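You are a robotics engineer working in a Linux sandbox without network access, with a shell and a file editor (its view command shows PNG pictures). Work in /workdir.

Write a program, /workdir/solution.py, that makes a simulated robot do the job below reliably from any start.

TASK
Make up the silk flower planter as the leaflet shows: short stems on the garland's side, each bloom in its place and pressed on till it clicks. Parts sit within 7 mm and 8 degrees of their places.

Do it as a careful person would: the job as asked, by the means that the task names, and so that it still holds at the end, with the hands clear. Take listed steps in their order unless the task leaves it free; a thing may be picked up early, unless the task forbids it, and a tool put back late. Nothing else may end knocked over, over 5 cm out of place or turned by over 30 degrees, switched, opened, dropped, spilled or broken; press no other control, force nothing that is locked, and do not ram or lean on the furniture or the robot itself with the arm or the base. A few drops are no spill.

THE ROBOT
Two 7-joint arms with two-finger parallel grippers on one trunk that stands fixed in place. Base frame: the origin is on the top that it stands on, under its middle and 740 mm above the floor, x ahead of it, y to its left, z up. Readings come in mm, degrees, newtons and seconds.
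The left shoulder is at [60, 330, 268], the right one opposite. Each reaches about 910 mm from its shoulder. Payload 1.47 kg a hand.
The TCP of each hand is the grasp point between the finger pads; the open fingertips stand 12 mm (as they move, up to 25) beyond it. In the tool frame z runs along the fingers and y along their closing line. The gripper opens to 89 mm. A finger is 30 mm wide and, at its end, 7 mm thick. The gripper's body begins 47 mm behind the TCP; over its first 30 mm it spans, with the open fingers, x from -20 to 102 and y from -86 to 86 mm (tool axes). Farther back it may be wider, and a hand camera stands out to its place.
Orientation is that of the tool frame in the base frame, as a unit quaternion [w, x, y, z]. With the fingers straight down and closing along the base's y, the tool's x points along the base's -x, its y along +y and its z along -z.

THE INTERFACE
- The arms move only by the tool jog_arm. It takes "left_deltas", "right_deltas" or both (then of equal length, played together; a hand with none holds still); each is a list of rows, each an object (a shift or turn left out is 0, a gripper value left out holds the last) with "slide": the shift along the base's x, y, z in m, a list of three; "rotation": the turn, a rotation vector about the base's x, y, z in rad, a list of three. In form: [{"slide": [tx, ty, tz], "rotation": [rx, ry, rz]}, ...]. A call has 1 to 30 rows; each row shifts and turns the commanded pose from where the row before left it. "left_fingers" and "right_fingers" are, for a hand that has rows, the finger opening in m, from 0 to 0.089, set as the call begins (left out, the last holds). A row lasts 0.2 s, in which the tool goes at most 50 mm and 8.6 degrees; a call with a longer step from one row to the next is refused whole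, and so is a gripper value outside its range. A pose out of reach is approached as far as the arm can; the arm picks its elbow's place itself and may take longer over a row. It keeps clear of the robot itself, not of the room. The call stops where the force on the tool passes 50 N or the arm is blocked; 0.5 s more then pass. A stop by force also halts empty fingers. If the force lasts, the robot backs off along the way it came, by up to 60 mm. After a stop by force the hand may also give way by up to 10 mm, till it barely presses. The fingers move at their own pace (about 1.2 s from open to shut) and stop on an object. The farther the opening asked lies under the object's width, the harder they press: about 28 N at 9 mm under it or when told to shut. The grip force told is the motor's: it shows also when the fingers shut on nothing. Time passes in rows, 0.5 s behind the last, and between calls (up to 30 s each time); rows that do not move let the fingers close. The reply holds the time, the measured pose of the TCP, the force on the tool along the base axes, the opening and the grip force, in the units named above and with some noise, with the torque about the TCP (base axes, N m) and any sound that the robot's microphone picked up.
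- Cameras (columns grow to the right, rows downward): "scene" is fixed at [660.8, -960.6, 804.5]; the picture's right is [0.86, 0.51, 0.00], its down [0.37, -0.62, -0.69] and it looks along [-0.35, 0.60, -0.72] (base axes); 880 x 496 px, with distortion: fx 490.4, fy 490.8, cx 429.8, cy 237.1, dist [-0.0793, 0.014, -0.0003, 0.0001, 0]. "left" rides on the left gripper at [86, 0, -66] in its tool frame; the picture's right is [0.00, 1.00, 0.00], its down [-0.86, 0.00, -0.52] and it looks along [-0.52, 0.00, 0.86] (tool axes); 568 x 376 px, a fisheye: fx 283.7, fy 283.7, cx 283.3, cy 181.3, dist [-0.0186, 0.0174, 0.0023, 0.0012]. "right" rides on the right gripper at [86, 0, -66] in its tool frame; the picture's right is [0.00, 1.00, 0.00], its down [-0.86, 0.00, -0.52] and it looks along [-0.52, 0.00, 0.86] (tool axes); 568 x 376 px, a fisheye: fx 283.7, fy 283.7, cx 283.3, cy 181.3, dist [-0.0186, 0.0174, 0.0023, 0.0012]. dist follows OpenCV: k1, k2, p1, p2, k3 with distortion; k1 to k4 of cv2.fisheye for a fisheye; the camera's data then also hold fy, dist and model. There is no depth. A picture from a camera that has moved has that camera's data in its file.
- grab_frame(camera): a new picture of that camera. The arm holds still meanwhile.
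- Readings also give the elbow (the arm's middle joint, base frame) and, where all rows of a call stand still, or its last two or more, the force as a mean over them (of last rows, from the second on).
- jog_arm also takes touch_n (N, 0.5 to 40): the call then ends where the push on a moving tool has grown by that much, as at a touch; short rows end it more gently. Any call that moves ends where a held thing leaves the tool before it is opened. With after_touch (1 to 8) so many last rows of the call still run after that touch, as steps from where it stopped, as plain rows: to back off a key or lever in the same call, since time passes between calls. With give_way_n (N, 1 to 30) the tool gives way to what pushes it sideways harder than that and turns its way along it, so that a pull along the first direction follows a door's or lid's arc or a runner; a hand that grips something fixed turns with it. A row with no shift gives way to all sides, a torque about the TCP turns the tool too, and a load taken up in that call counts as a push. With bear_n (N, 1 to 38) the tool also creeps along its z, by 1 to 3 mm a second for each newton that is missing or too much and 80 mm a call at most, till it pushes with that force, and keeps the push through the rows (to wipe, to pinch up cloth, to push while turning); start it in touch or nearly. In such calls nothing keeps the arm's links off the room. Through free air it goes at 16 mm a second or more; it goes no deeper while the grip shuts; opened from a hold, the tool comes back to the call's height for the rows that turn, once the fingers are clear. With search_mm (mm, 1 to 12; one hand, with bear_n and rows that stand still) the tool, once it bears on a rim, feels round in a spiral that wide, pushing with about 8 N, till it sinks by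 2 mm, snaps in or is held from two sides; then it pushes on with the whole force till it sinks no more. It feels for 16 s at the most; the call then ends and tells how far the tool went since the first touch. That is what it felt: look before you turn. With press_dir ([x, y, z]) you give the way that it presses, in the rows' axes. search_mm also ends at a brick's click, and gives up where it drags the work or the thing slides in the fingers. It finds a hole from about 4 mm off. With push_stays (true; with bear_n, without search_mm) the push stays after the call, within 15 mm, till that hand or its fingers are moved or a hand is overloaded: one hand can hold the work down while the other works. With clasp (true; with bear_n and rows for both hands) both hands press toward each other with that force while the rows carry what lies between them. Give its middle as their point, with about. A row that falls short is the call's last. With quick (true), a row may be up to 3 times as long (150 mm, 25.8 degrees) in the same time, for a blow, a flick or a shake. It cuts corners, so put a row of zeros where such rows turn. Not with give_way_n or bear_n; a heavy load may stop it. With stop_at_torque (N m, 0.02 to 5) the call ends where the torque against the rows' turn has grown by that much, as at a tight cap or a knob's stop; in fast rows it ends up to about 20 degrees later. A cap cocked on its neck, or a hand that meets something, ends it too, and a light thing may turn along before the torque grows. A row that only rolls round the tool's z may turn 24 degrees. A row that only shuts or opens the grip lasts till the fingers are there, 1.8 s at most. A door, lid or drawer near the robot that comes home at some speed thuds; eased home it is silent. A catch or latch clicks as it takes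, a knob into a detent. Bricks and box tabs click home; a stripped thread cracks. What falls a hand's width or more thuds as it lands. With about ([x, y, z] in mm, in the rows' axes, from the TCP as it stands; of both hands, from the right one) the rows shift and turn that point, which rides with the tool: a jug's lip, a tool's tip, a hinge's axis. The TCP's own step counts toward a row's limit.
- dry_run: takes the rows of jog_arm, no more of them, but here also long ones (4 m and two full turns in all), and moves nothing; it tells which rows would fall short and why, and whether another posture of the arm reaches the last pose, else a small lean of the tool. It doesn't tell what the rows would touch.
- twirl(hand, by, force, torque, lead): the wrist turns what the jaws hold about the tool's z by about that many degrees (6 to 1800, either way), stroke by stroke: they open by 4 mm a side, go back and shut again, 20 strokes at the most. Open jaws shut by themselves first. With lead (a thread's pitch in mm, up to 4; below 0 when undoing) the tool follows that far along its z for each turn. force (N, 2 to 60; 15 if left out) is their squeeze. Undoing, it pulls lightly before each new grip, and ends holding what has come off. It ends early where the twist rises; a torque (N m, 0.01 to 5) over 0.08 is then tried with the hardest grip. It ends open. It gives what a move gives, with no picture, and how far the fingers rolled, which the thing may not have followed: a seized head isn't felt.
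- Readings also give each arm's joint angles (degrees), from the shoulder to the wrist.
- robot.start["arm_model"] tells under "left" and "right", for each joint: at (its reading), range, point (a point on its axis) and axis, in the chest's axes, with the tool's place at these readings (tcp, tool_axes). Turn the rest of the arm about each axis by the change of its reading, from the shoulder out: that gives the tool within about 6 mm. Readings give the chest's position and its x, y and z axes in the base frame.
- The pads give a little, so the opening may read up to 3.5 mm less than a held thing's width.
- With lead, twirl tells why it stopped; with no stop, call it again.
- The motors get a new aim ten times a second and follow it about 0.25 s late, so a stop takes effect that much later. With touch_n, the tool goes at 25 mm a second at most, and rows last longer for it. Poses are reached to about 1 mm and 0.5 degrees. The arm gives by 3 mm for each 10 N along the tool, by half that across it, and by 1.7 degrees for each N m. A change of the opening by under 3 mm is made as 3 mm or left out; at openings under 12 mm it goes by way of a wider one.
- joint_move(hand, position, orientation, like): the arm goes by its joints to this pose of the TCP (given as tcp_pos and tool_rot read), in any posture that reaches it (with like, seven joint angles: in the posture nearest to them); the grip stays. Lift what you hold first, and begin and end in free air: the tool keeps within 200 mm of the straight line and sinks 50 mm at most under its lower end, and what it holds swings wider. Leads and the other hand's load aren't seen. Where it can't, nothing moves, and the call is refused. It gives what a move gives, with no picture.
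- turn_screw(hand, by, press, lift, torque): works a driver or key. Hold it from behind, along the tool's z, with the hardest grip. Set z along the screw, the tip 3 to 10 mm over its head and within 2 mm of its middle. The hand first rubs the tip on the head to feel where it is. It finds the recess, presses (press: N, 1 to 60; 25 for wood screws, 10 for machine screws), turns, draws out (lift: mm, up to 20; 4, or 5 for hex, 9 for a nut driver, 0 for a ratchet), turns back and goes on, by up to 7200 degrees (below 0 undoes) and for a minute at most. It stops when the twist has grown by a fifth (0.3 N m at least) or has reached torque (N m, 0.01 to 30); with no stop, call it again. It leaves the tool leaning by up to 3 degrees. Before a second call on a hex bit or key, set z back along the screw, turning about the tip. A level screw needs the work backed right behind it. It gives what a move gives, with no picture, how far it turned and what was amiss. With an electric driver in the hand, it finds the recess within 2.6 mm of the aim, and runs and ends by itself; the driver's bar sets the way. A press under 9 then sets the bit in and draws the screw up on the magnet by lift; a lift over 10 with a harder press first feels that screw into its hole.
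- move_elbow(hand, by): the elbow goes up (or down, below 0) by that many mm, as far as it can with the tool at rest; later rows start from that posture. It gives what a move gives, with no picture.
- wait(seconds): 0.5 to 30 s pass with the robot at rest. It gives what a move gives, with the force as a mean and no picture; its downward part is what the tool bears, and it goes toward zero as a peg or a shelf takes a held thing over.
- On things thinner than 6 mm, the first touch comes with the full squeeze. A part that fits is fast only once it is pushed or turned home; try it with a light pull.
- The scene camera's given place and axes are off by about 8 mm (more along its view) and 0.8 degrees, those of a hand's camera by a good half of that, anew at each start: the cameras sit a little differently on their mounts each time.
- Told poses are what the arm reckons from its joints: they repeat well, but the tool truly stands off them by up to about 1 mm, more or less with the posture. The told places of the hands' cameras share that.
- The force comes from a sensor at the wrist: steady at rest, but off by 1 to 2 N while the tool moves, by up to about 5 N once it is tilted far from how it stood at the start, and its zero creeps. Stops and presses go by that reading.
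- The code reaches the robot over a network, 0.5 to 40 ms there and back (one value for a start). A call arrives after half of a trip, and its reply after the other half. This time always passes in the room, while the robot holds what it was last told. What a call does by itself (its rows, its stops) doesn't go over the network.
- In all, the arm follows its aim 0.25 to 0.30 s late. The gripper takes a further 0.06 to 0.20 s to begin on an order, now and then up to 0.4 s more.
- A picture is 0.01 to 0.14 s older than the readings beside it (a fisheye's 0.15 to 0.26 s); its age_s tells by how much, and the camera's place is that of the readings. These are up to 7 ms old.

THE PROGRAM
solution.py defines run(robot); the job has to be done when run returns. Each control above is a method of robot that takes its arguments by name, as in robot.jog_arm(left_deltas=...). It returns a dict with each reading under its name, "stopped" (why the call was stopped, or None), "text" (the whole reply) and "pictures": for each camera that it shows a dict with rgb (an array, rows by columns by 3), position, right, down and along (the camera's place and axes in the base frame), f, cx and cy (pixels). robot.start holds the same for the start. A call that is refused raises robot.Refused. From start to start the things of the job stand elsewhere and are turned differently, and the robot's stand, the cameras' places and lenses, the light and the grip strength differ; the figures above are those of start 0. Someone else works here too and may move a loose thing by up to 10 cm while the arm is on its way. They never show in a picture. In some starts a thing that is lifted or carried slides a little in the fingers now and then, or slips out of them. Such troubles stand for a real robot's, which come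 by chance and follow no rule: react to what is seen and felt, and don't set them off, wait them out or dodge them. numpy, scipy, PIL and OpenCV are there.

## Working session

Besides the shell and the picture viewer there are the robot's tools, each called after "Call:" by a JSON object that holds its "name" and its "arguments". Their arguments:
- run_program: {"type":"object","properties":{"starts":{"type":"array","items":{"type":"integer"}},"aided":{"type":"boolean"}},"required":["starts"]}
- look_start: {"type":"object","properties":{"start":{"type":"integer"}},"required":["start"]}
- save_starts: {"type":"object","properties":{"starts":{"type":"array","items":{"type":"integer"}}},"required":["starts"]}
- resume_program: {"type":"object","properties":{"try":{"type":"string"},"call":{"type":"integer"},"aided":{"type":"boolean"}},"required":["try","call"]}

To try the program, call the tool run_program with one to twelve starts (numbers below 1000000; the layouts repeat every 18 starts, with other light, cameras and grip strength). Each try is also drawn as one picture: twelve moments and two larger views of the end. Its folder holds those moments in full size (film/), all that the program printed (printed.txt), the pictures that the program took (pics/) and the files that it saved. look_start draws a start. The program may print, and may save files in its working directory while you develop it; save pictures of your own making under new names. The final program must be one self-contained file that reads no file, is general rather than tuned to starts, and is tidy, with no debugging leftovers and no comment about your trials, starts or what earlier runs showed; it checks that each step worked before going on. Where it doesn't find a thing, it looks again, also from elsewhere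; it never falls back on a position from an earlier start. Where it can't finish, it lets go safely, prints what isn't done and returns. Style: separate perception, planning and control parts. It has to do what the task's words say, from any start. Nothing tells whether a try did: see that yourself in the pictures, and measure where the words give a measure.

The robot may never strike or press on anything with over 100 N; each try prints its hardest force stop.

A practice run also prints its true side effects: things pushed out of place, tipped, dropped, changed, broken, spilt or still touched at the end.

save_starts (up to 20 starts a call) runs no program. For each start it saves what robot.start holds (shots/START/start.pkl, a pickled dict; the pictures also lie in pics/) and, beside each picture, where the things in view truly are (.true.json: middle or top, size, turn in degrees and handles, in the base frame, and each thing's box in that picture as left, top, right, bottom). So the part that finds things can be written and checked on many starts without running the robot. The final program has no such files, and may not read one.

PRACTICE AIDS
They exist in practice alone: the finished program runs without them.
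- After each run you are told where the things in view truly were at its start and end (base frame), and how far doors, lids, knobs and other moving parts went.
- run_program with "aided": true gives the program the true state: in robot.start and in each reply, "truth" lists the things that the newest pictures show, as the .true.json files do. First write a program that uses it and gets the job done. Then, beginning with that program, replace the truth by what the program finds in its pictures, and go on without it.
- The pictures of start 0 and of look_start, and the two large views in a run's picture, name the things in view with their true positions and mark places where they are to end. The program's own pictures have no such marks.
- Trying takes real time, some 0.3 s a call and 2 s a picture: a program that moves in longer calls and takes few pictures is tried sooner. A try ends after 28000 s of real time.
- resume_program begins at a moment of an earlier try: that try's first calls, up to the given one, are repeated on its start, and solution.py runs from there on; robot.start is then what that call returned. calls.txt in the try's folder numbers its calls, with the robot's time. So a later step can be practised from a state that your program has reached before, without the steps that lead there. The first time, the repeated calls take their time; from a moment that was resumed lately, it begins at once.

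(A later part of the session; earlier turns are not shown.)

View /workdir/tmp/a.png

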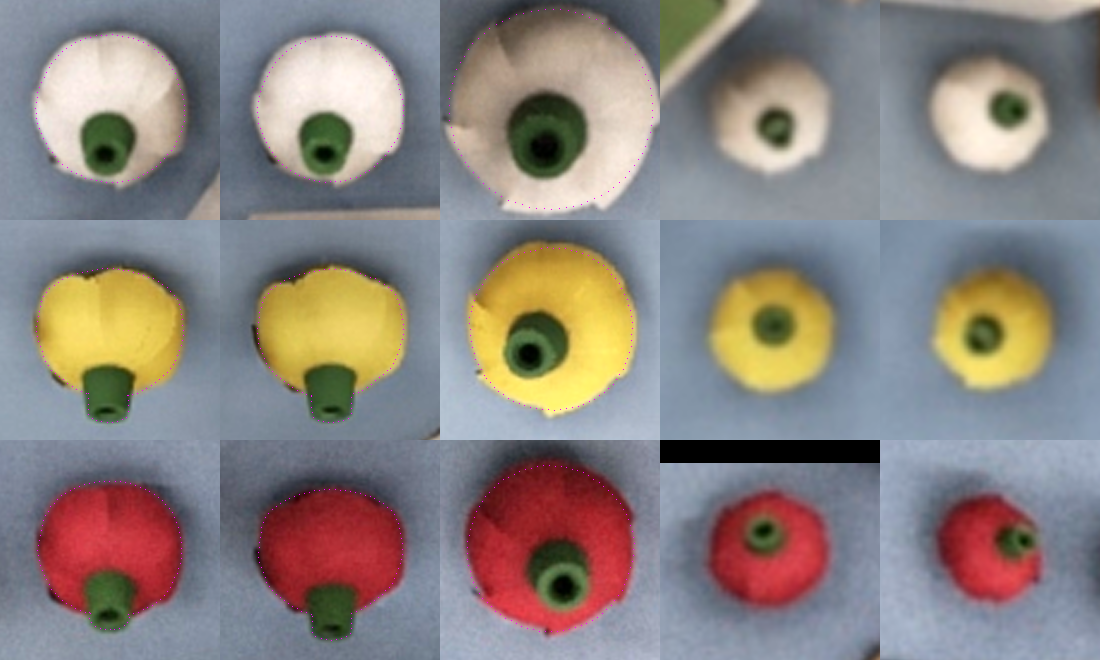

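```bash
cd /workdir && wc -l src/*.py tmp/spy.py tmp/dev.py && cat build.sh && cat src/a_head.py src/b_kit.py src/c_view.py
```

```text
   121 src/a_head.py
   270 src/b_kit.py
   179 src/c_view.py
   267 src/d_fit.py
   168 src/e_find.py
   183 src/f_scene.py
    71 src/k_kin.py
    47 src/l_body.py
    93 src/m_world.py
   126 src/n_route.py
    89 src/o_look.py
   392 src/p_grasp.py
   151 src/r_rig.py
   460 src/s_job.py
   116 tmp/spy.py
    91 tmp/dev.py
  2824 total
#!/bin/bash
cd /workdir; cat "$@" > solution.py; python3 -m py_compile solution.py
"""Make up the silk flower planter with a two-armed robot.

Units are mm, degrees and newtons; places are in the base frame unless said otherwise.
The file has four parts: geometry, perception, planning and control.
"""
import copy
import itertools
from collections import Counter
from dataclasses import dataclass, field, replace

import cv2
import numpy as np
from scipy import ndimage, optimize
from scipy.spatial.distance import cdist
from scipy.spatial.transform import Rotation

UP = np.array([0.0, 0.0, 1.0])
HANDS = ("left", "right")
RANDOM = np.random.default_rng(0)


class Trouble(Exception):
    """A step did not work out; the text says what was seen or felt."""


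# ======================================================================================
# Geometry
# ======================================================================================

def unit(v):
    v = np.asarray(v, float)
    return v / np.maximum(np.linalg.norm(v, axis=-1, keepdims=True), 1e-12)


def norm(v):
    return np.linalg.norm(v, axis=-1)


def grid(*axes):
    return np.stack(np.meshgrid(*axes, indexing="ij"), -1).astype(float)


def heading(degrees):
    """The level unit vector at this angle from the base's x."""
    a = np.radians(degrees)
    return np.stack([np.cos(a), np.sin(a), np.zeros_like(a)], -1)


def bearing(v):
    return np.degrees(np.arctan2(v[1], v[0]))


def level(v):
    return np.asarray(v, float) * [1.0, 1.0, 0.0]


def turn(axis, degrees):
    return Rotation.from_rotvec(unit(axis) * np.radians(degrees)).as_matrix()


def angle_between(a, b):
    return np.degrees(np.arccos(np.clip(np.sum(unit(a) * unit(b), -1), -1, 1)))


def turn_between(a, b):
    """The smallest turn that takes direction a to direction b."""
    return turn(np.cross(a, b), angle_between(a, b))


def axes_from(z, x):
    """Right-handed axes (as columns) with this z, and x as near to the given one as can be."""
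    z = unit(z)
    x = unit(np.asarray(x, float) - z * np.dot(x, z))
    return np.column_stack([x, np.cross(z, x), z])


class Pose:
    """A rigid placement: origin p and axes R (as columns)."""

    def __init__(self, p=(0, 0, 0), R=np.eye(3)):
        self.p, self.R = np.array(p, float), np.array(R, float)

    def __mul__(self, other):
        return Pose(self.p + self.R @ other.p, self.R @ other.R)

    def inverse(self):
        return Pose(-self.R.T @ self.p, self.R.T)

    def out(self, points):
        """From this frame to its parent."""
        return np.asarray(points, float) @ self.R.T + self.p

    def into(self, points):
        """From the parent to this frame."""
        return (np.asarray(points, float) - self.p) @ self.R

    def shifted(self, shift):
        return Pose(self.p + shift, self.R)

    def turned(self, R, about):
        return Pose(about + R @ (self.p - about), R @ self.R)

    def gap(self, other):
        """Distance and angle to another pose."""
        angle = Rotation.from_matrix(other.R @ self.R.T).magnitude()
        return norm(other.p - self.p), np.degrees(angle)

    def toward(self, other, share):
        spin = Rotation.from_matrix(other.R @ self.R.T).as_rotvec()
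        return Pose(self.p + share * (other.p - self.p),
                    Rotation.from_rotvec(share * spin).as_matrix() @ self.R)

    def nudged(self, six):
        """Shifted (mm) and turned (degrees) by six small numbers in its own axes."""
        return self * Pose(six[:3], Rotation.from_rotvec(np.radians(six[3:])).as_matrix())


def upright(p, yaw):
    return Pose(p, turn(UP, yaw))


# The kit. Boxes are length, width and height; their frame stands under their middle, x along them.
SIZES = {"planter": (270.0, 76.0, 52.0), "holder": (250.0, 56.0, 62.0), "block": (170.0, 104.0, 36.0),
         "board": (190.0, 125.0, 10.0)}
PLANTER_WALL = 8.0
PLANTER_FLOOR = 8.0
HOLES = np.array([(x, -16.0 * (-1) ** i, SIZES["holder"][2]) for i, x in enumerate(np.linspace(-105, 105, 6))])
HOLE_DEPTH = 45.0
LEAFLET = np.array([420.0, 297.0])
LEAFLET_LEAN = 27.0
STEM_LENGTH = {"long": 179.0, "short": 124.0}
STEM_FOOT = 48.0
PIN = 9.0
BLOOMS = ("red", "white", "yellow", "purple")
BLOOM_HEIGHT = 40.0
BLOOM_WIDTH = 44.0
BLOOM_WAIST = 27.0
SOCKET = [(0, 5.5), (9, 5.5)]
PETALS = [(9.5, 7), (12, 13), (18, 19), (25, 21.5), (33, 21), (39, 14)]

# What the leaflet shows, step by step: the part for each hole. The holder's -y is the garland's side.
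STEPS = [{None: "holder"}, {1: "long", 3: "long", 5: "long"}, {0: "short", 2: "short", 4: "short"},
         {1: "red", 3: "white", 5: "red"}, {0: "yellow", 2: "purple", 4: "yellow"}]

# Colour classes, one bit each. A pixel with none shows nothing that can be told.
TABLE, WHITE, WOOD, OLIVE, GREEN, RED, YELLOW, PURPLE = (1 << bit for bit in range(8))
PALE, BACKGROUND = WHITE | WOOD, TABLE | WHITE | WOOD
COLOURS = {"planter": PALE, "holder": OLIVE | GREEN, "block": PALE, "board": PALE, "leaflet": 255 ^ TABLE,
           "long": GREEN, "short": GREEN, "red": RED, "white": WHITE, "yellow": YELLOW, "purple": PURPLE}


class Box:
    def __init__(self, pose, low, high):
        low, high = np.array(low, float), np.array(high, float)
        self.pose, self.half = pose * Pose((low + high) / 2), (high - low) / 2
        reach = np.abs(self.pose.R) @ self.half
        self.bounds = self.pose.p - reach, self.pose.p + reach

    @classmethod
    def standing(cls, pose, size):
        return cls(pose, (-size[0] / 2, -size[1] / 2, 0), (size[0] / 2, size[1] / 2, size[2]))

    def corners(self):
        return self.pose.out(self.half * list(itertools.product((-1, 1), repeat=3)))

    def distance(self, points):
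        over = np.abs(self.pose.into(points)) - self.half
        return norm(np.maximum(over, 0)) + np.minimum(over.max(-1), 0)

    def crossed(self, eye, points):
        """Where the lines of sight to the points enter the box, as shares of their lengths; infinite if never."""
        start = self.pose.into(eye)
        run = self.pose.into(points) - start + 1e-9
        a, b = (-self.half - start) / run, (self.half - start) / run
        enter, leave = np.minimum(a, b).max(-1), np.maximum(a, b).min(-1)
        return np.where((enter < leave) & (leave > 0), enter, np.inf)


class Turned:
    """A solid of revolution, given by its radius along its axis."""

    def __init__(self, foot, axis, outline):
        self.foot, self.axis, self.outline = np.array(foot, float), unit(axis), np.array(outline, float)
        ends = self.foot + np.outer(self.outline[[0, -1], 0], self.axis)
        radius = self.outline[:, 1].max()
        self.bounds = ends.min(0) - radius, ends.max(0) + radius

    def corners(self):
        ring = heading(np.arange(0, 360, 15.0)) @ axes_from(self.axis, (0.36, 0.48, 0.8)).T
        return np.vstack([self.foot + along * self.axis + radius * ring for along, radius in self.outline])

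    def distance(self, points):
        along = (points - self.foot) @ self.axis
        flat = np.stack([along, norm(points - self.foot - along[:, None] * self.axis)], -1)
        rim = np.vstack([self.outline[0] * [1, 0], self.outline, self.outline[-1] * [1, 0]])
        start, run = rim[:-1], np.diff(rim, axis=0)
        offset = flat[:, None] - start
        share = np.clip((offset * run).sum(-1) / np.maximum((run * run).sum(-1), 1e-9), 0, 1)
        gap = norm(offset - share[..., None] * run).min(1)
        inside = flat[:, 1] < np.interp(along, *self.outline.T, left=-1, right=-1)
        return np.where(inside, -gap, gap)


class Foliage(Turned):
    """Where a stem's leaves may be. They fill little of it."""


class Balls:
    def __init__(self, spheres):
        self.centres, self.radii = spheres[:, :3], spheres[:, 3]
        self.bounds = (self.centres - self.radii[:, None]).min(0), (self.centres + self.radii[:, None]).max(0)

    def distance(self, points):
        return (cdist(points, self.centres) - self.radii).min(1)


FAR = 45.0


def clearance(solids, centres, radii):
    """The gap between each sphere and the nearest solid, FAR at the most."""
    points, reach = centres.reshape(-1, 3), np.broadcast_to(radii, centres.shape[:-1]).ravel()
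    gaps = np.full(len(points), FAR)
    low, high = (points - (reach + FAR)[:, None]).T.copy(), (points + (reach + FAR)[:, None]).T.copy()
    for solid in solids:
        near = np.flatnonzero((low[2] < solid.bounds[1][2]) & (high[2] > solid.bounds[0][2]))
        for k in (0, 1):
            near = near[(low[k, near] < solid.bounds[1][k]) & (high[k, near] > solid.bounds[0][k])]
        if len(near):
            gaps[near] = np.minimum(gaps[near], solid.distance(points[near]) - reach[near])
    return gaps.reshape(centres.shape[:-1])


def beads(*corners, spacing=0.7):
    """Spheres (x, y, z, radius) strung along a line of such spheres."""
    corners = np.array(corners, float)
    strung = [corners[:1]]
    for a, b in zip(corners, corners[1:]):
        count = int(np.ceil(norm(b[:3] - a[:3]) / (spacing * (a[3] + b[3]) / 2)))
        strung.append(np.linspace(a, b, count + 1)[1:])
    return np.vstack(strung)


def placed_spheres(spheres, pose):
    return np.column_stack([pose.out(spheres[:, :3]), spheres[:, 3]])


@dataclass(eq=False)
class Crate:
    """The planter, the holder, a wooden rack, or the leaflet (its frame is under its front edge, y to its back)."""
    kind: str
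    pose: Pose

    @property
    def middle(self):
        return self.box.pose.p

    @property
    def seated(self):
        return self.kind == "holder" and abs(self.pose.p[2] - PLANTER_FLOOR) < 4

    @property
    def box(self):
        if self.kind == "leaflet":
            return Box.standing(self.pose * Pose(R=turn((1, 0, 0), -LEAFLET_LEAN)), (LEAFLET[0], 2, LEAFLET[1]))
        return Box.standing(self.pose, SIZES[self.kind])

    def walls(self):
        """What can't be seen through."""
        if self.kind != "planter":
            return [self.box]
        x, y, z = np.array(SIZES["planter"]) * [0.5, 0.5, 1]
        return [Box(self.pose, low, high) for low, high in (
            ((-x, -y, 0), (x, PLANTER_WALL - y, z)), ((-x, y - PLANTER_WALL, 0), (x, y, z)),
            ((-x, -y, 0), (PLANTER_WALL - x, y, z)), ((x - PLANTER_WALL, -y, 0), (x, y, z)),
            ((-x, -y, 0), (x, y, PLANTER_FLOOR)))]

    def solids(self):
        """What can't be moved through: that takes in the board's pegs and the leaflet's stand."""
        if self.kind == "board":
            return [self.box] + [Turned(self.pose.out((x, y, 0)), UP, [(0, 6), (17, 6), (17.1, 2), (25, 2)])
                                 for x in (-62, 0, 62) for y in (-32, 32)]
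        if self.kind == "leaflet":
            return [Box(self.box.pose, -self.box.half - 4, self.box.half + [4, 150, 4])]
        return self.walls()

    def pieces(self):
        """Convex pieces to look for, each with its colours and how exactly it is known."""
        if self.seated:
            x, y, z = np.array(SIZES["holder"]) * [0.5, 0.5, 1]
            return [(Box(self.pose, (-x, -y, SIZES["planter"][2] - PLANTER_FLOOR), (x, y, z)), OLIVE, 0.8)]
        return [(self.box, COLOURS[self.kind], 0.4)]

    def probes(self):
        """Points that show its colour from all sides."""
        return self.box.pose.out(0.85 * self.box.half * grid((-1, -0.5, 0, 0.5, 1), (-1, 0, 1), (0, 1)).reshape(-1, 3))

    def spheres(self):
        length, width, height = SIZES[self.kind]
        end, side = length / 2 - 12, width / 2 - 12
        rows = [beads((-end, y, z, 16), (end, y, z, 16), spacing=1.4) for y in (-side, side) for z in (13, height - 13)]
        return placed_spheres(np.vstack(rows), self.pose)

    def placed(self, pose):
        return Crate(self.kind, pose * self.pose)

    def frames(self):
        """Its frame, and the others in which it looks the same."""
        return [self.pose * upright((0, 0, 0), yaw) for yaw in (0, 180)]

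    def motion_to(self, other):
        return min(other.frames(), key=lambda frame: frame.gap(self.pose)[1]) * self.pose.inverse()


@dataclass(eq=False)
class Part:
    """A stem or a bloom: where its lower end is and which way it points from there."""
    kind: str
    foot: np.ndarray
    axis: np.ndarray

    @property
    def is_stem(self):
        return self.kind in STEM_LENGTH

    @property
    def length(self):
        return STEM_LENGTH.get(self.kind, BLOOM_HEIGHT)

    @property
    def tip(self):
        return self.at(self.length)

    @property
    def middle(self):
        return self.at(self.length / 2 if self.is_stem else BLOOM_WAIST)

    @property
    def lean(self):
        return angle_between(self.axis, UP)

    def at(self, along):
        return self.foot + np.multiply.outer(along, self.axis)

    def _turned(self, outline):
        return Turned(self.foot, self.axis, outline)

    def leaves(self):
        return Foliage(self.foot, self.axis, [(self.length - 70, 3), (self.length - 42, 22), (self.length - 39, 22)])

    def solids(self):
        if not self.is_stem:
            return [self._turned(SOCKET + PETALS)]
        end = self.length
        return [self._turned([(0, 4), (STEM_FOOT, 4), (STEM_FOOT + 1, 3), (end - 15, 3), (end - 12, 5), (end - PIN, 5),
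                              (end - PIN + 0.1, 2), (end, 2)]), self.leaves()]

    def pieces(self):
        """Convex pieces to look for, each with its colours and how exactly it is known."""
        if not self.is_stem:
            return [(self._turned(PETALS), COLOURS[self.kind], 1.2), (self._turned(SOCKET), GREEN | OLIVE, 0.4)]
        end = self.length
        outlines = [[(0, 1.5), (2, 3), (5, 4), (STEM_FOOT, 4)], [(STEM_FOOT, 3), (end - 68, 3)],
                    [(end - 45, 3), (end - 14, 3)], [(end - 14, 3), (end - 11, 5), (end - PIN, 5)],
                    [(end - PIN, 2), (end - 2, 2), (end, 0.8)]]
        return [(self._turned(outline), GREEN, 0.25) for outline in outlines]

    def probes(self):
        """Points that show its colour from all sides."""
        if self.is_stem:
            return self.at(np.linspace(8, self.length - 12, 14))
        return self.middle + 7 * grid(*[(-1, 1)] * 3).reshape(-1, 3)

    def spheres(self):
        if self.is_stem:
            return np.vstack([beads((*self.at(4.0), 4), (*self.at(self.length - 4), 4), spacing=2),
                              [(*self.at(self.length - 48), 20)]])
        return np.array([(*self.at(5.5), 5.5), (*self.at(BLOOM_WAIST), 22)])

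    def placed(self, pose):
        return Part(self.kind, pose.out(self.foot), pose.R @ self.axis)

    def frames(self):
        """Frames at its foot, with z along it, all round. The first has a level x."""
        first = Pose(self.foot, axes_from(self.axis, np.cross(UP, self.axis) + [0, 1e-6, 0]))
        return [first * upright((0, 0, 0), roll) for roll in np.arange(0, 360, 7.5)]

    def motion_to(self, other):
        return Pose(other.foot, turn_between(self.axis, other.axis)) * Pose(-self.foot)


# ======================================================================================
# Perception
# ======================================================================================

class Camera:
    """What is learnt about a camera: its place on the tool, how it sits off that, and how the table looks to it."""

    def __init__(self):
        self.mount = None
        self.correction = np.zeros(6)
        self.table_tints = []


def tints(rgb):
    """Lightness, blueness and greenness on a logarithmic scale."""
    r, g, b = np.moveaxis(np.log(rgb + 6), -1, 0)
    return np.stack([g, b - r, g - (r + b) / 2], -1)


def table_tint(tint):
    """The tint of the table: the commonest one among the bluest pixels."""
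    lit = tint[tint[:, 0] > np.percentile(tint[:, 0], 90) - 1.0]
    usual = np.median(lit[lit[:, 1] > np.percentile(lit[:, 1], 92) - 0.1], 0)
    for _ in range(3):
        usual = np.median(lit[np.abs(lit[:, 1] - usual[1]) < 0.09], 0)
    return usual


def colour_classes(tint, near_robot):
    """The class of each pixel, from its tint less the table's."""
    light, blue, green = np.moveaxis(tint, -1, 0)
    rules = [((green > 0.15) & (green > -0.85 * blue), GREEN), ((green > 0.15) & (green > -0.42 * blue), OLIVE),
             ((green < -0.18) & (blue < green), RED), (green < -0.18, PURPLE),
             ((blue < -0.75) & (green > 0.33 + 0.17 * np.maximum(blue, -1.3)), YELLOW),
             (light < np.where(near_robot, -1.1, -1.8), 0),
             (blue < -0.57 + 0.35 * np.clip(light, -0.3, 0.35), WOOD), (blue < -0.15, WHITE)]
    return np.select(*zip(*rules), TABLE).astype(np.uint8)


def with_stems(classes, ground_classes, contrast):
    """Stems blur into their ground: thin lines count as green if they are olive, or darker and greener than it."""
    broad = cv2.morphologyEx((classes == OLIVE).astype(np.uint8), cv2.MORPH_OPEN, np.ones((7, 7)))
    olive = (classes == OLIVE) & (cv2.dilate(broad, np.ones((3, 3))) == 0)
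    dark = (contrast[..., 0] < -0.25) & (contrast[..., 2] > 0.06) & (ground_classes & BACKGROUND > 0)
    return np.where(olive | dark & (classes & (BACKGROUND | YELLOW) > 0), GREEN, classes).astype(np.uint8)


class View:
    """One picture with its camera and the spheres that stand for the robot and its load, which are blanked out.

    A hand's picture also has the pose of its tool and the spheres of its gripper."""

    def __init__(self, picture, camera, robot_spheres, tool=None, gripper=None):
        self.rgb = np.asarray(picture["rgb"], np.float32)
        self.size = np.array(self.rgb.shape[1::-1])
        self.focal = np.array([picture["f"], picture.get("fy", picture["f"])])
        self.centre = np.array([picture["cx"], picture["cy"]])
        self.lens = np.array([*picture.get("dist", ()), 0, 0, 0, 0, 0], float)
        self.fisheye = picture.get("model") == "fisheye"
        axes = np.column_stack([picture["right"], picture["down"], picture["along"]])
        self.told = Pose(picture["position"], Rotation.from_matrix(axes).as_matrix())
        if tool is not None:
            camera.mount = tool.into(self.told.p) if camera.mount is None else camera.mount
            self.told = Pose(tool.out(camera.mount), self.told.R)
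        self.camera, self.robot_spheres, self.tool, self.gripper = camera, robot_spheres, tool, gripper
        smooth = cv2.GaussianBlur(self.rgb, (0, 0), 0.7)
        self.tint, self.ground_tint = tints(smooth), tints(cv2.morphologyEx(smooth, cv2.MORPH_CLOSE, np.ones((9, 9))))
        self.renew()

    def renew(self):
        """Take in what is now known about the camera."""
        self.pose = self.told.nudged(self.camera.correction)
        self.hidden = self.covered(self.robot_spheres) | (self.rgb.max(-1) < 3)
        if len(self.camera.table_tints) < 7:
            self.camera.table_tints.append(table_tint(self.tint[~self.hidden][::9]))
        usual = np.percentile(self.camera.table_tints, 60, axis=0)
        near_robot = cv2.dilate(self.hidden.astype(np.uint8), np.ones((41, 41))) > 0
        classes = [colour_classes(tint - usual.astype(np.float32), near_robot) for tint in (self.tint, self.ground_tint)]
        self.classes = with_stems(*classes, self.tint - self.ground_tint) * ~self.hidden

    def bare(self):
        """The same picture for what is at the fingers, where nothing but the gripper can be in the way."""
        view = copy.copy(self)
        view.robot_spheres = self.gripper
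        view.renew()
        return view

    def _bent(self, angle):
        """The distance from the picture's middle, in focal lengths, of rays at this angle to the camera's axis."""
        k = self.lens
        if self.fisheye:
            return angle * np.polyval([k[3], k[2], k[1], k[0], 1], np.minimum(angle, 1.4) ** 2)
        slope = np.tan(np.minimum(angle, 1.3))
        return slope * np.polyval([k[4], k[1], k[0], 1], np.minimum(slope, 1.5) ** 2)

    def pixels(self, points, pose=None):
        local = (pose or self.pose).into(points)
        aside = np.maximum(np.hypot(local[..., 0], local[..., 1]), 1e-9)
        scale = self._bent(np.arctan2(aside, local[..., 2])) / aside
        return local[..., :2] * scale[..., None] * self.focal + self.centre

    def on_level(self, pixels, height, pose=None):
        """Where the rays of these pixels meet a level plane."""
        pose = pose or self.pose
        flat = (np.asarray(pixels, float) - self.centre) / self.focal
        angles = np.linspace(0, 1.3, 400)
        angle = np.interp(norm(flat), self._bent(angles), angles)[..., None]
        rays = np.concatenate([unit(flat) * np.sin(angle), np.cos(angle)], -1) @ pose.R.T
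        return pose.p + rays * ((height - pose.p[2]) / np.minimum(rays[..., 2], -1e-3))[..., None]

    def read(self, image, pixels):
        """The nearest values of an image as large as the picture; 0 outside."""
        x, y = np.rint(pixels[..., 0]).astype(int), np.rint(pixels[..., 1]).astype(int)
        inside = (x >= 0) & (y >= 0) & (x < self.size[0]) & (y < self.size[1])
        return image[y * inside, x * inside] * inside

    def colours(self, pixels):
        """Colours between the pixels, for a table of places."""
        return cv2.remap(self.rgb, pixels.astype(np.float32), None, cv2.INTER_LINEAR)

    def covered(self, spheres):
        """The pixels that these spheres hide."""
        offsets, radii = spheres[:, :3] - self.pose.p, spheres[:, 3]
        distances = norm(offsets)
        ahead = (distances > radii + 12) & (offsets @ self.pose.R[:, 2] > 0.1 * distances)
        offsets, radii = offsets[ahead], radii[ahead] / np.sqrt(1 - (radii / distances)[ahead] ** 2)
        across = unit(np.cross(offsets, self.pose.R[:, 0]))
        sides = np.stack([across, np.cross(unit(offsets), across)], 1) * radii[:, None, None]
        rims = self.pixels(self.pose.p + offsets[:, None] + heading(np.arange(0, 360, 30.0))[:, :2] @ sides)
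        mask = np.zeros(self.rgb.shape[:2], np.uint8)
        for rim in np.rint(np.clip(rims, -3000, 3000)).astype(np.int32):
            cv2.fillConvexPoly(mask, rim, 1)
        return mask > 0

    def behind(self, points, walls):
        """Which points lie behind one of the boxes."""
        reach = 1 - 1.5 / norm(points - self.pose.p)
        return np.any([wall.crossed(self.pose.p, points) < reach for wall in walls] + [reach > 1], 0)


@dataclass
class Table:
    """The frame has its x along the wall and its y toward it. The top spans low to high; the wall is at high y."""
    frame: Pose
    low: np.ndarray
    high: np.ndarray

    def holds(self, points, margin=0.0):
        local = self.frame.into(points)[..., :2]
        return np.all((local > self.low + margin) & (local < self.high - margin), -1)

    def wall(self, doubt=45.0):
        return Box(self.frame, (-2000, self.high[1] - doubt, -300), (2000, 2000, 1500))

    def points(self, step, heights=(0.0,)):
        return self.frame.out(grid(*(np.arange(low, high, step) for low, high in zip(self.low, self.high)), heights))


def find_table(view):
    """The table's top, from the straight edges of its colour. The wall stands at the nearer edge ahead."""
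    blue = cv2.morphologyEx((view.classes == TABLE).astype(np.uint8), cv2.MORPH_OPEN, np.ones((7, 7)))
    patches = [c[:, 0] for c in cv2.findContours(blue, cv2.RETR_EXTERNAL, cv2.CHAIN_APPROX_NONE)[0]
               if cv2.contourArea(c) > 1500]
    if not patches:
        raise Trouble("the table is not in the picture")
    pixels = np.vstack(patches)
    points = view.on_level(pixels, 0.0)
    true_edge = np.all((pixels > 3) & (pixels < view.size - 4), 1)
    yaws = np.arange(0, 360, 0.5)
    reach = points @ heading(yaws).T
    extent = np.percentile(reach, 98, axis=0)
    support = (np.abs(reach[true_edge] - extent) < 10).sum(0)
    sides = np.argmax(support.reshape(4, -1).sum(0)) + np.arange(4) * len(yaws) // 4
    wall = min((k for k in sides if heading(yaws[k])[0] > 0.3), key=lambda k: extent[k])
    frame = upright((0, 0, 0), yaws[wall] - 90)
    low, high = np.percentile(frame.into(points)[:, :2], [1, 99], axis=0)
    return Table(frame, low, np.array([high[0], extent[wall]]))
```

```bash
cd /workdir && cat src/d_fit.py
```

```text
RANGE = 640.0


def shown(views, points, walls=(), grow=0):
    """The colour classes that each view shows at the points, and within so many pixels of them."""
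    table = np.zeros((len(views), *points.shape[:-1]), np.uint8)
    for row, view in zip(table, views):
        classes = view.classes
        for axis in (0, 1):
            classes = np.bitwise_or.reduce([np.roll(classes, by, axis) for by in range(-grow, grow + 1)])
        row[...] = view.read(classes * (view.classes > 0), view.pixels(points)) * (norm(points - view.pose.p) < RANGE)
        if walls:
            row[row > 0] *= ~view.behind(points[row > 0], walls)
    return table


def votes(classes, colours, against=BACKGROUND):
    """For each point, how many views show one of the colours there and how many show that it isn't."""
    return (classes & colours > 0).sum(0), ((classes & colours == 0) & (classes & against > 0)).sum(0)


def silhouette(eye, pieces, spacing):
    """Points along the joint outline of convex pieces (each given by its corners) as seen from the eye,
    the ways that lead out of it there, and the number of each point's piece."""
    middle = np.vstack(pieces).mean(0)
    frame = Pose(eye, axes_from(middle - eye, (0.48, 0.6, 0.64)))
    if min(frame.into(corners)[:, 2].min() for corners in pieces) < 10:
        return np.zeros((0, 3)), np.zeros((0, 3)), np.zeros(0, int)

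    def flattened(points):
        local = frame.into(points)
        return local[:, :2] / local[:, 2:] * norm(middle - eye)

    rows, rims = [], []
    for number, corners in enumerate(pieces):
        flat = flattened(corners)
        ring = cv2.convexHull(flat.astype(np.float32), returnPoints=False)[:, 0]
        ring = np.append(ring, ring[0])
        travelled = np.concatenate([[0], np.cumsum(norm(np.diff(flat[ring], axis=0)) + 1e-6)])
        at = np.interp(np.arange(spacing / 2, travelled[-1], spacing), travelled, np.arange(len(ring)))
        a, b = corners[ring[at.astype(int)]], corners[ring[at.astype(int) + 1]]
        rows.append(np.column_stack([a + (at % 1)[:, None] * (b - a), b - a, np.full(len(at), number)]))
        rims.append(flat[ring])
    rows = np.vstack(rows)
    points, numbers = rows[:, :3], rows[:, 6].astype(int)
    normals = unit(np.cross(rows[:, 3:6], points - eye))
    beside, outer = flattened(points + 1.5 * normals), np.ones(len(points), bool)
    for rim in rims:
        run, offset = np.diff(rim, axis=0), beside[:, None] - rim[:-1]
        outer &= np.any(run[:, 0] * offset[..., 1] < run[:, 1] * offset[..., 0], 1)
    return points[outer], normals[outer], numbers[outer]


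def edges(view, points, normals, colours, reach):
    """How far out along the normals the colours end (nan where they don't), and the size of a pixel there."""
    pixel = norm(points - view.pose.p) / view.focal[0]
    half = int(min(2 * reach / pixel.min(), 60)) + 7
    offsets = np.arange(-half, half + 1) * pixel[:, None] / 2
    pixels = view.pixels(points[:, None] + offsets[..., None] * normals[:, None])
    classes = view.read(view.classes, pixels)
    inside = classes & colours[:, None] > 0
    outside = (classes > 0) & ~inside
    k = np.arange(3, 2 * half - 4)
    ends = inside[:, k] & inside[:, k - 2] & ~inside[:, k + 1] & outside[:, k + 2] & outside[:, k + 4]
    at = k[np.argmin(np.where(ends, np.abs(k - half), np.inf), 1)]
    rows = np.arange(len(points))[:, None]
    profile = view.colours(pixels[rows, at[:, None] + np.arange(-3, 5)])
    contrast = profile[:, :1] - profile[:, -1:]
    share = ((profile - profile[:, -1:]) * contrast).sum(-1) / ((contrast ** 2).sum(-1) + 1e-6)
    found = offsets[rows[:, 0], at] + (np.clip(share, 0, 1).sum(1) - 3.5) * pixel / 2
    return np.where(ends.any(1), found, np.nan), pixel


def outline_offsets(thing, views, walls, reach):
    """Rows of point, normal, offset of the edge found there, and its uncertainty, over all outlines in view."""
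    solids, colours, exactness = zip(*thing.pieces())
    pieces, colours, exactness = [solid.corners() for solid in solids], np.array(colours), np.array(exactness)
    probes = np.vstack([corners[::max(len(corners) // 8, 1)] for corners in pieces] + [thing.middle])
    rows = [np.zeros((0, 8))]
    for view in views:
        if norm(thing.middle - view.pose.p) > RANGE or not view.read(view.classes, view.pixels(probes)).any():
            continue
        spacing = 8.0 if isinstance(thing, Crate) else min(norm(thing.middle - view.pose.p) / 75, 2.5)
        points, normals, numbers = silhouette(view.pose.p, pieces, spacing)
        clear = ~view.behind(points, walls)
        for out in (-1.5, 2.5):
            clear &= view.read(view.classes, view.pixels(points + out * normals)) > 0
        if clear.any():
            points, normals, numbers = points[clear], normals[clear], numbers[clear]
            offsets, pixel = edges(view, points, normals, colours[numbers], reach)
            rows.append(np.column_stack([points, normals, offsets, np.hypot(exactness[numbers], 0.5 * pixel)]))
    return np.vstack(rows)


ON_TABLE = (20, 20, 1e-3, 1e-3, 1e-3, 10)
ANYHOW = (10, 10, 10, 15, 15, 15)
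CAMERA_DOUBT = (4, 4, 8, 0.5, 0.5, 0.5)


def fit(thing, views, walls=(), doubt=ANYHOW, pivot=None, reaches=(8, 5, 3, 2)):
    """The thing moved till its outlines meet the edges in the pictures, and the share of them that then do.

    Its place is in doubt by so many mm and degrees along and about the pivot's axes. Blur may make it look
    thicker or thinner all round, which is fitted along with them."""
    pivot = pivot or Pose(thing.middle)
    prior = np.diag(1.0 / np.square([*doubt, 0.3]))
    moved, share = np.zeros(7), 0.0
    for reach in reaches:
        now = pivot.nudged(moved[:6])
        rows = outline_offsets(thing.placed(now * pivot.inverse()), views, walls, reach)
        found = rows[np.isfinite(rows[:, 6])]
        if len(found) < 12:
            return thing, 0.0
        points, normals, offsets, sigma = found[:, :3], found[:, 3:6], found[:, 6] - moved[6], found[:, 7]
        J = np.column_stack([normals @ pivot.R, np.radians(np.cross(points - now.p, normals) @ pivot.R), np.ones(len(found))])
        step = np.zeros(7)
        for tolerance in (reach / 2, reach / 3, reach / 5, reach / 8):
            weights = 0.2 / sigma ** 2 / (1 + ((offsets - J @ step) / np.maximum(1.5 * sigma, tolerance)) ** 2)
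            step = np.linalg.solve(J.T * weights @ J + prior, J.T @ (weights * offsets) - prior @ moved)
        moved += step
        share = (np.abs(offsets - J @ step + moved[6] - np.clip(moved[6], -0.5, 0.5)) < 2.5 * sigma).sum() / (len(rows) + 10)
    return thing.placed(pivot.nudged(moved[:6]) * pivot.inverse()), share


def rectangle_matches(evidence, step, inside, outside, yaws):
    """The best places (score, cell, yaw) for a rectangle on evidence of 1 with its rim on evidence of -1."""
    radius = int(np.abs(outside).max() * 1.25 / step) + 2
    offsets = grid(*[np.arange(-radius, radius + 1) * step] * 2, [0])[:, :, 0]
    scores = []
    for yaw in yaws:
        x, y, _ = np.moveaxis(offsets @ turn(UP, yaw), -1, 0)
        within, rim = ((x > x0) & (x < x1) & (y > y0) & (y < y1) for x0, x1, y0, y1 in (inside, outside))
        kernel = within / within.sum() - (rim & ~within) / (rim & ~within).sum()
        scores.append(cv2.filter2D(evidence, -1, kernel / 2, borderType=cv2.BORDER_CONSTANT))
    best = np.max(scores, 0)
    peaks = np.argwhere((best == ndimage.maximum_filter(best, 17)) & (best > 0.4))
    return sorted(((best[i, j], (i, j), yaws[np.argmax([score[i, j] for score in scores])]) for i, j in peaks), reverse=True)[:3]


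def find_crate(kind, views, table, walls=(), floor=0.0, least=0.95):
    """A crate, by its outline in the views laid together at the height of its top; None if it isn't seen."""
    if kind == "leaflet":
        height, x, yaws = 0.0, LEAFLET[0] / 2, range(-90, 90, 3)
        inside, outside = (-x, x, 0, 60), (-x - 25, x + 25, -25, 60)
    else:
        height, x, y, yaws = floor + SIZES[kind][2], SIZES[kind][0] / 2, SIZES[kind][1] / 2, range(0, 180, 3)
        inside, outside = (-x, x, -y, y), (-x - 14, x + 14, -y - 14, y + 14)
    cells = table.points(5.0, [height])[:, :, 0]
    yes, no = votes(shown(views, cells, walls), {"planter": WHITE, "holder": OLIVE}.get(kind, COLOURS[kind]),
                    TABLE if kind == "planter" else BACKGROUND)
    found = []
    for score, cell, yaw in rectangle_matches((yes - 3 * no) / np.maximum(yes + 3 * no, 1), 5.0, inside, outside, yaws):
        crate = Crate(kind, Pose(level(cells[cell]) + floor * UP, table.frame.R @ turn(UP, yaw)))
        crate, share = fit(crate, views, walls, ON_TABLE, reaches=(12, 6, 3))
        found.append((score + share, crate))
    worth, crate = max(found, key=lambda pair: pair[0], default=(0, None))
    return crate if worth > least else None


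def find_holes(view, holder, reach):
    """The holder's empty holes that show in the view: their numbers and pixels."""
    numbers, pixels = [], []
    offsets = grid(*[np.arange(-reach - 9, reach + 9.1, 0.5)] * 2, [0])[:, :, 0]
    for number, hole in enumerate(holder.pose.out(HOLES)):
        sight = view.pose.p - hole
        if norm(sight) > 520 or angle_between(sight, holder.pose.R[:, 2]) > 66:
            continue
        patch = view.pixels(hole + offsets)
        light, classes = view.colours(patch)[..., 1], view.read(view.classes, patch)
        if (classes == OLIVE).mean() < 0.3:
            continue
        top = ndimage.grey_closing(ndimage.gaussian_filter(light, 1.5), 35) + 1
        blobs, count = ndimage.label(light < 0.55 * top)
        spots = []
        for label in range(1, count + 1):
            blob = blobs == label
            if not 30 < blob.sum() / 4 < 95:
                continue
            reach_out = ndimage.distance_transform_edt(~blob) / 2
            rim = (reach_out > 2.5) & (reach_out < 4)
            darkness = np.clip(0.85 - light / top, 0, 0.55) * (reach_out < 2)
            centre = np.tensordot(darkness, offsets, 2) / darkness.sum()
            if (classes[rim] == OLIVE).mean() > 0.75 and norm(offsets[blob] - centre).max() < 6.5 and norm(centre) < reach:
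                spots.append(centre)
        if spots:
            numbers.append(number)
            pixels.append(view.pixels(hole + min(spots, key=norm)))
    return numbers, np.array(pixels)


def fit_holes(holder, views, cameras=(), reach=6.0, doubt=ON_TABLE):
    """The holder placed by its holes, and how many were seen. The cameras named are corrected along with it."""
    sightings = [(view, *find_holes(view, holder, reach)) for view in views]
    sightings = [sighting for sighting in sightings if sighting[1]]
    count = sum(len(numbers) for _, numbers, _ in sightings)
    if count < 2:
        return holder, count
    top = Pose(SIZES["holder"][2] * UP)
    scale = np.concatenate([doubt] + [CAMERA_DOUBT] * len(cameras))

    def pose_for(six):
        return (holder.pose * top).nudged(six) * top.inverse()

    def misses(x):
        corrections = dict(zip(cameras, (x * scale)[6:].reshape(-1, 6)))
        rows = [x]
        for view, numbers, pixels in sightings:
            eye = view.told.nudged(corrections.get(view.camera, view.camera.correction))
            holes = pose_for((x * scale)[:6]).out(HOLES[numbers])
            sigma = 0.15 + 0.25 * view.focal[0] / norm(holes - eye.p)
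            rows.append(((view.pixels(holes, eye) - pixels) / sigma[:, None]).ravel())
        return np.concatenate(rows)

    start = np.concatenate([np.zeros(6)] + [camera.correction for camera in cameras]) / scale
    found = optimize.least_squares(misses, start, loss="soft_l1", f_scale=2.0).x * scale
    for camera, correction in zip(cameras, found[6:].reshape(-1, 6)):
        camera.correction = correction
    return Crate("holder", pose_for(found[:6])), count


def fit_rim(planter, views):
    """The planter placed by the bright top of its walls."""
    x, y, z = np.array(SIZES["planter"]) * [0.5, 0.5, 1] - [PLANTER_WALL / 2, PLANTER_WALL / 2, 0]
    marks = [(side * np.array([a, b, 0]) + z * UP, side * np.array(out)) for side in (-1, 1) for a, b, out in
             [(a, y, (0, 1, 0)) for a in np.linspace(8 - x, x - 8, 40)] + [(x, b, (1, 0, 0)) for b in np.linspace(8 - y, y - 8, 16)]]
    points, normals = np.array(marks, float).transpose(1, 0, 2)
    step, half = 0.25, int(PLANTER_WALL / 2 / 0.25)
    offsets = np.arange(-16, 16.1, step)
    response = np.zeros((len(points), len(offsets)))
    for view in views:
        pixels = view.pixels(planter.pose.out(points[:, None] + offsets[:, None] * normals[:, None]))
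        slope = ndimage.gaussian_filter1d(np.log(view.colours(pixels)[..., 0] + 6), 3, order=1)
        slope *= ndimage.minimum_filter1d(view.read(view.classes, pixels), 13) > 0
        response += np.roll(np.maximum(slope, 0), half, 1) + np.roll(np.maximum(-slope, 0), -half, 1)
    effect = np.column_stack([normals[:, :2], np.radians(np.cross(points, normals)[:, 2])])
    best = np.zeros(3)
    for spread in (1.0, 0.15):
        moves = best + spread * grid(*[np.linspace(-reach, reach, 17) for reach in (5, 5, 2)]).reshape(-1, 3)
        cells = np.rint((moves @ effect.T - offsets[0]) / step).astype(int)
        best = moves[np.argmax(response[np.arange(len(points)), cells].sum(1) - 1e-3 * norm(moves) ** 2)]
    return Crate("planter", planter.pose * upright((*best[:2], 0), best[2]))


def garland_shares(planter, views, walls):
    """For the planter's -y and +y wall, the share of it that is painted blue; nan where no view shows it well."""
    shares = []
    for side in (-1, 1):
        points = planter.pose.out(grid(np.arange(-90, 90), [side * (SIZES["planter"][1] / 2 + 0.3)], np.arange(12, 46)).reshape(-1, 3))
        seen = []
        for view in views:
            pixels = view.pixels(points)
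            clear = (view.read(view.classes, pixels) & (TABLE | PALE | PURPLE) > 0) & ~view.behind(points, walls)
            sight = view.pose.p - points.mean(0)
            if clear.mean() > 0.5 and norm(sight) < 420 and angle_between(sight, side * planter.pose.R[:, 1]) < 62:
                blue = view.read(view.tint[..., 1], pixels)[clear]
                seen.append((blue > np.median(blue) + 0.2).mean())
        shares.append(np.mean(seen) if seen else np.nan)
    return shares


def presence(thing, views, walls):
    """From -1 where the views show that a thing is not there to 1 where they show its colour; 0 where they don't tell."""
    against = TABLE if isinstance(thing, Crate) else BACKGROUND
    yes, no = votes(shown(views, thing.probes(), walls, grow=2), COLOURS[thing.kind], against)
    return (yes.sum() - no.sum()) / (yes.sum() + no.sum() + 6)
```

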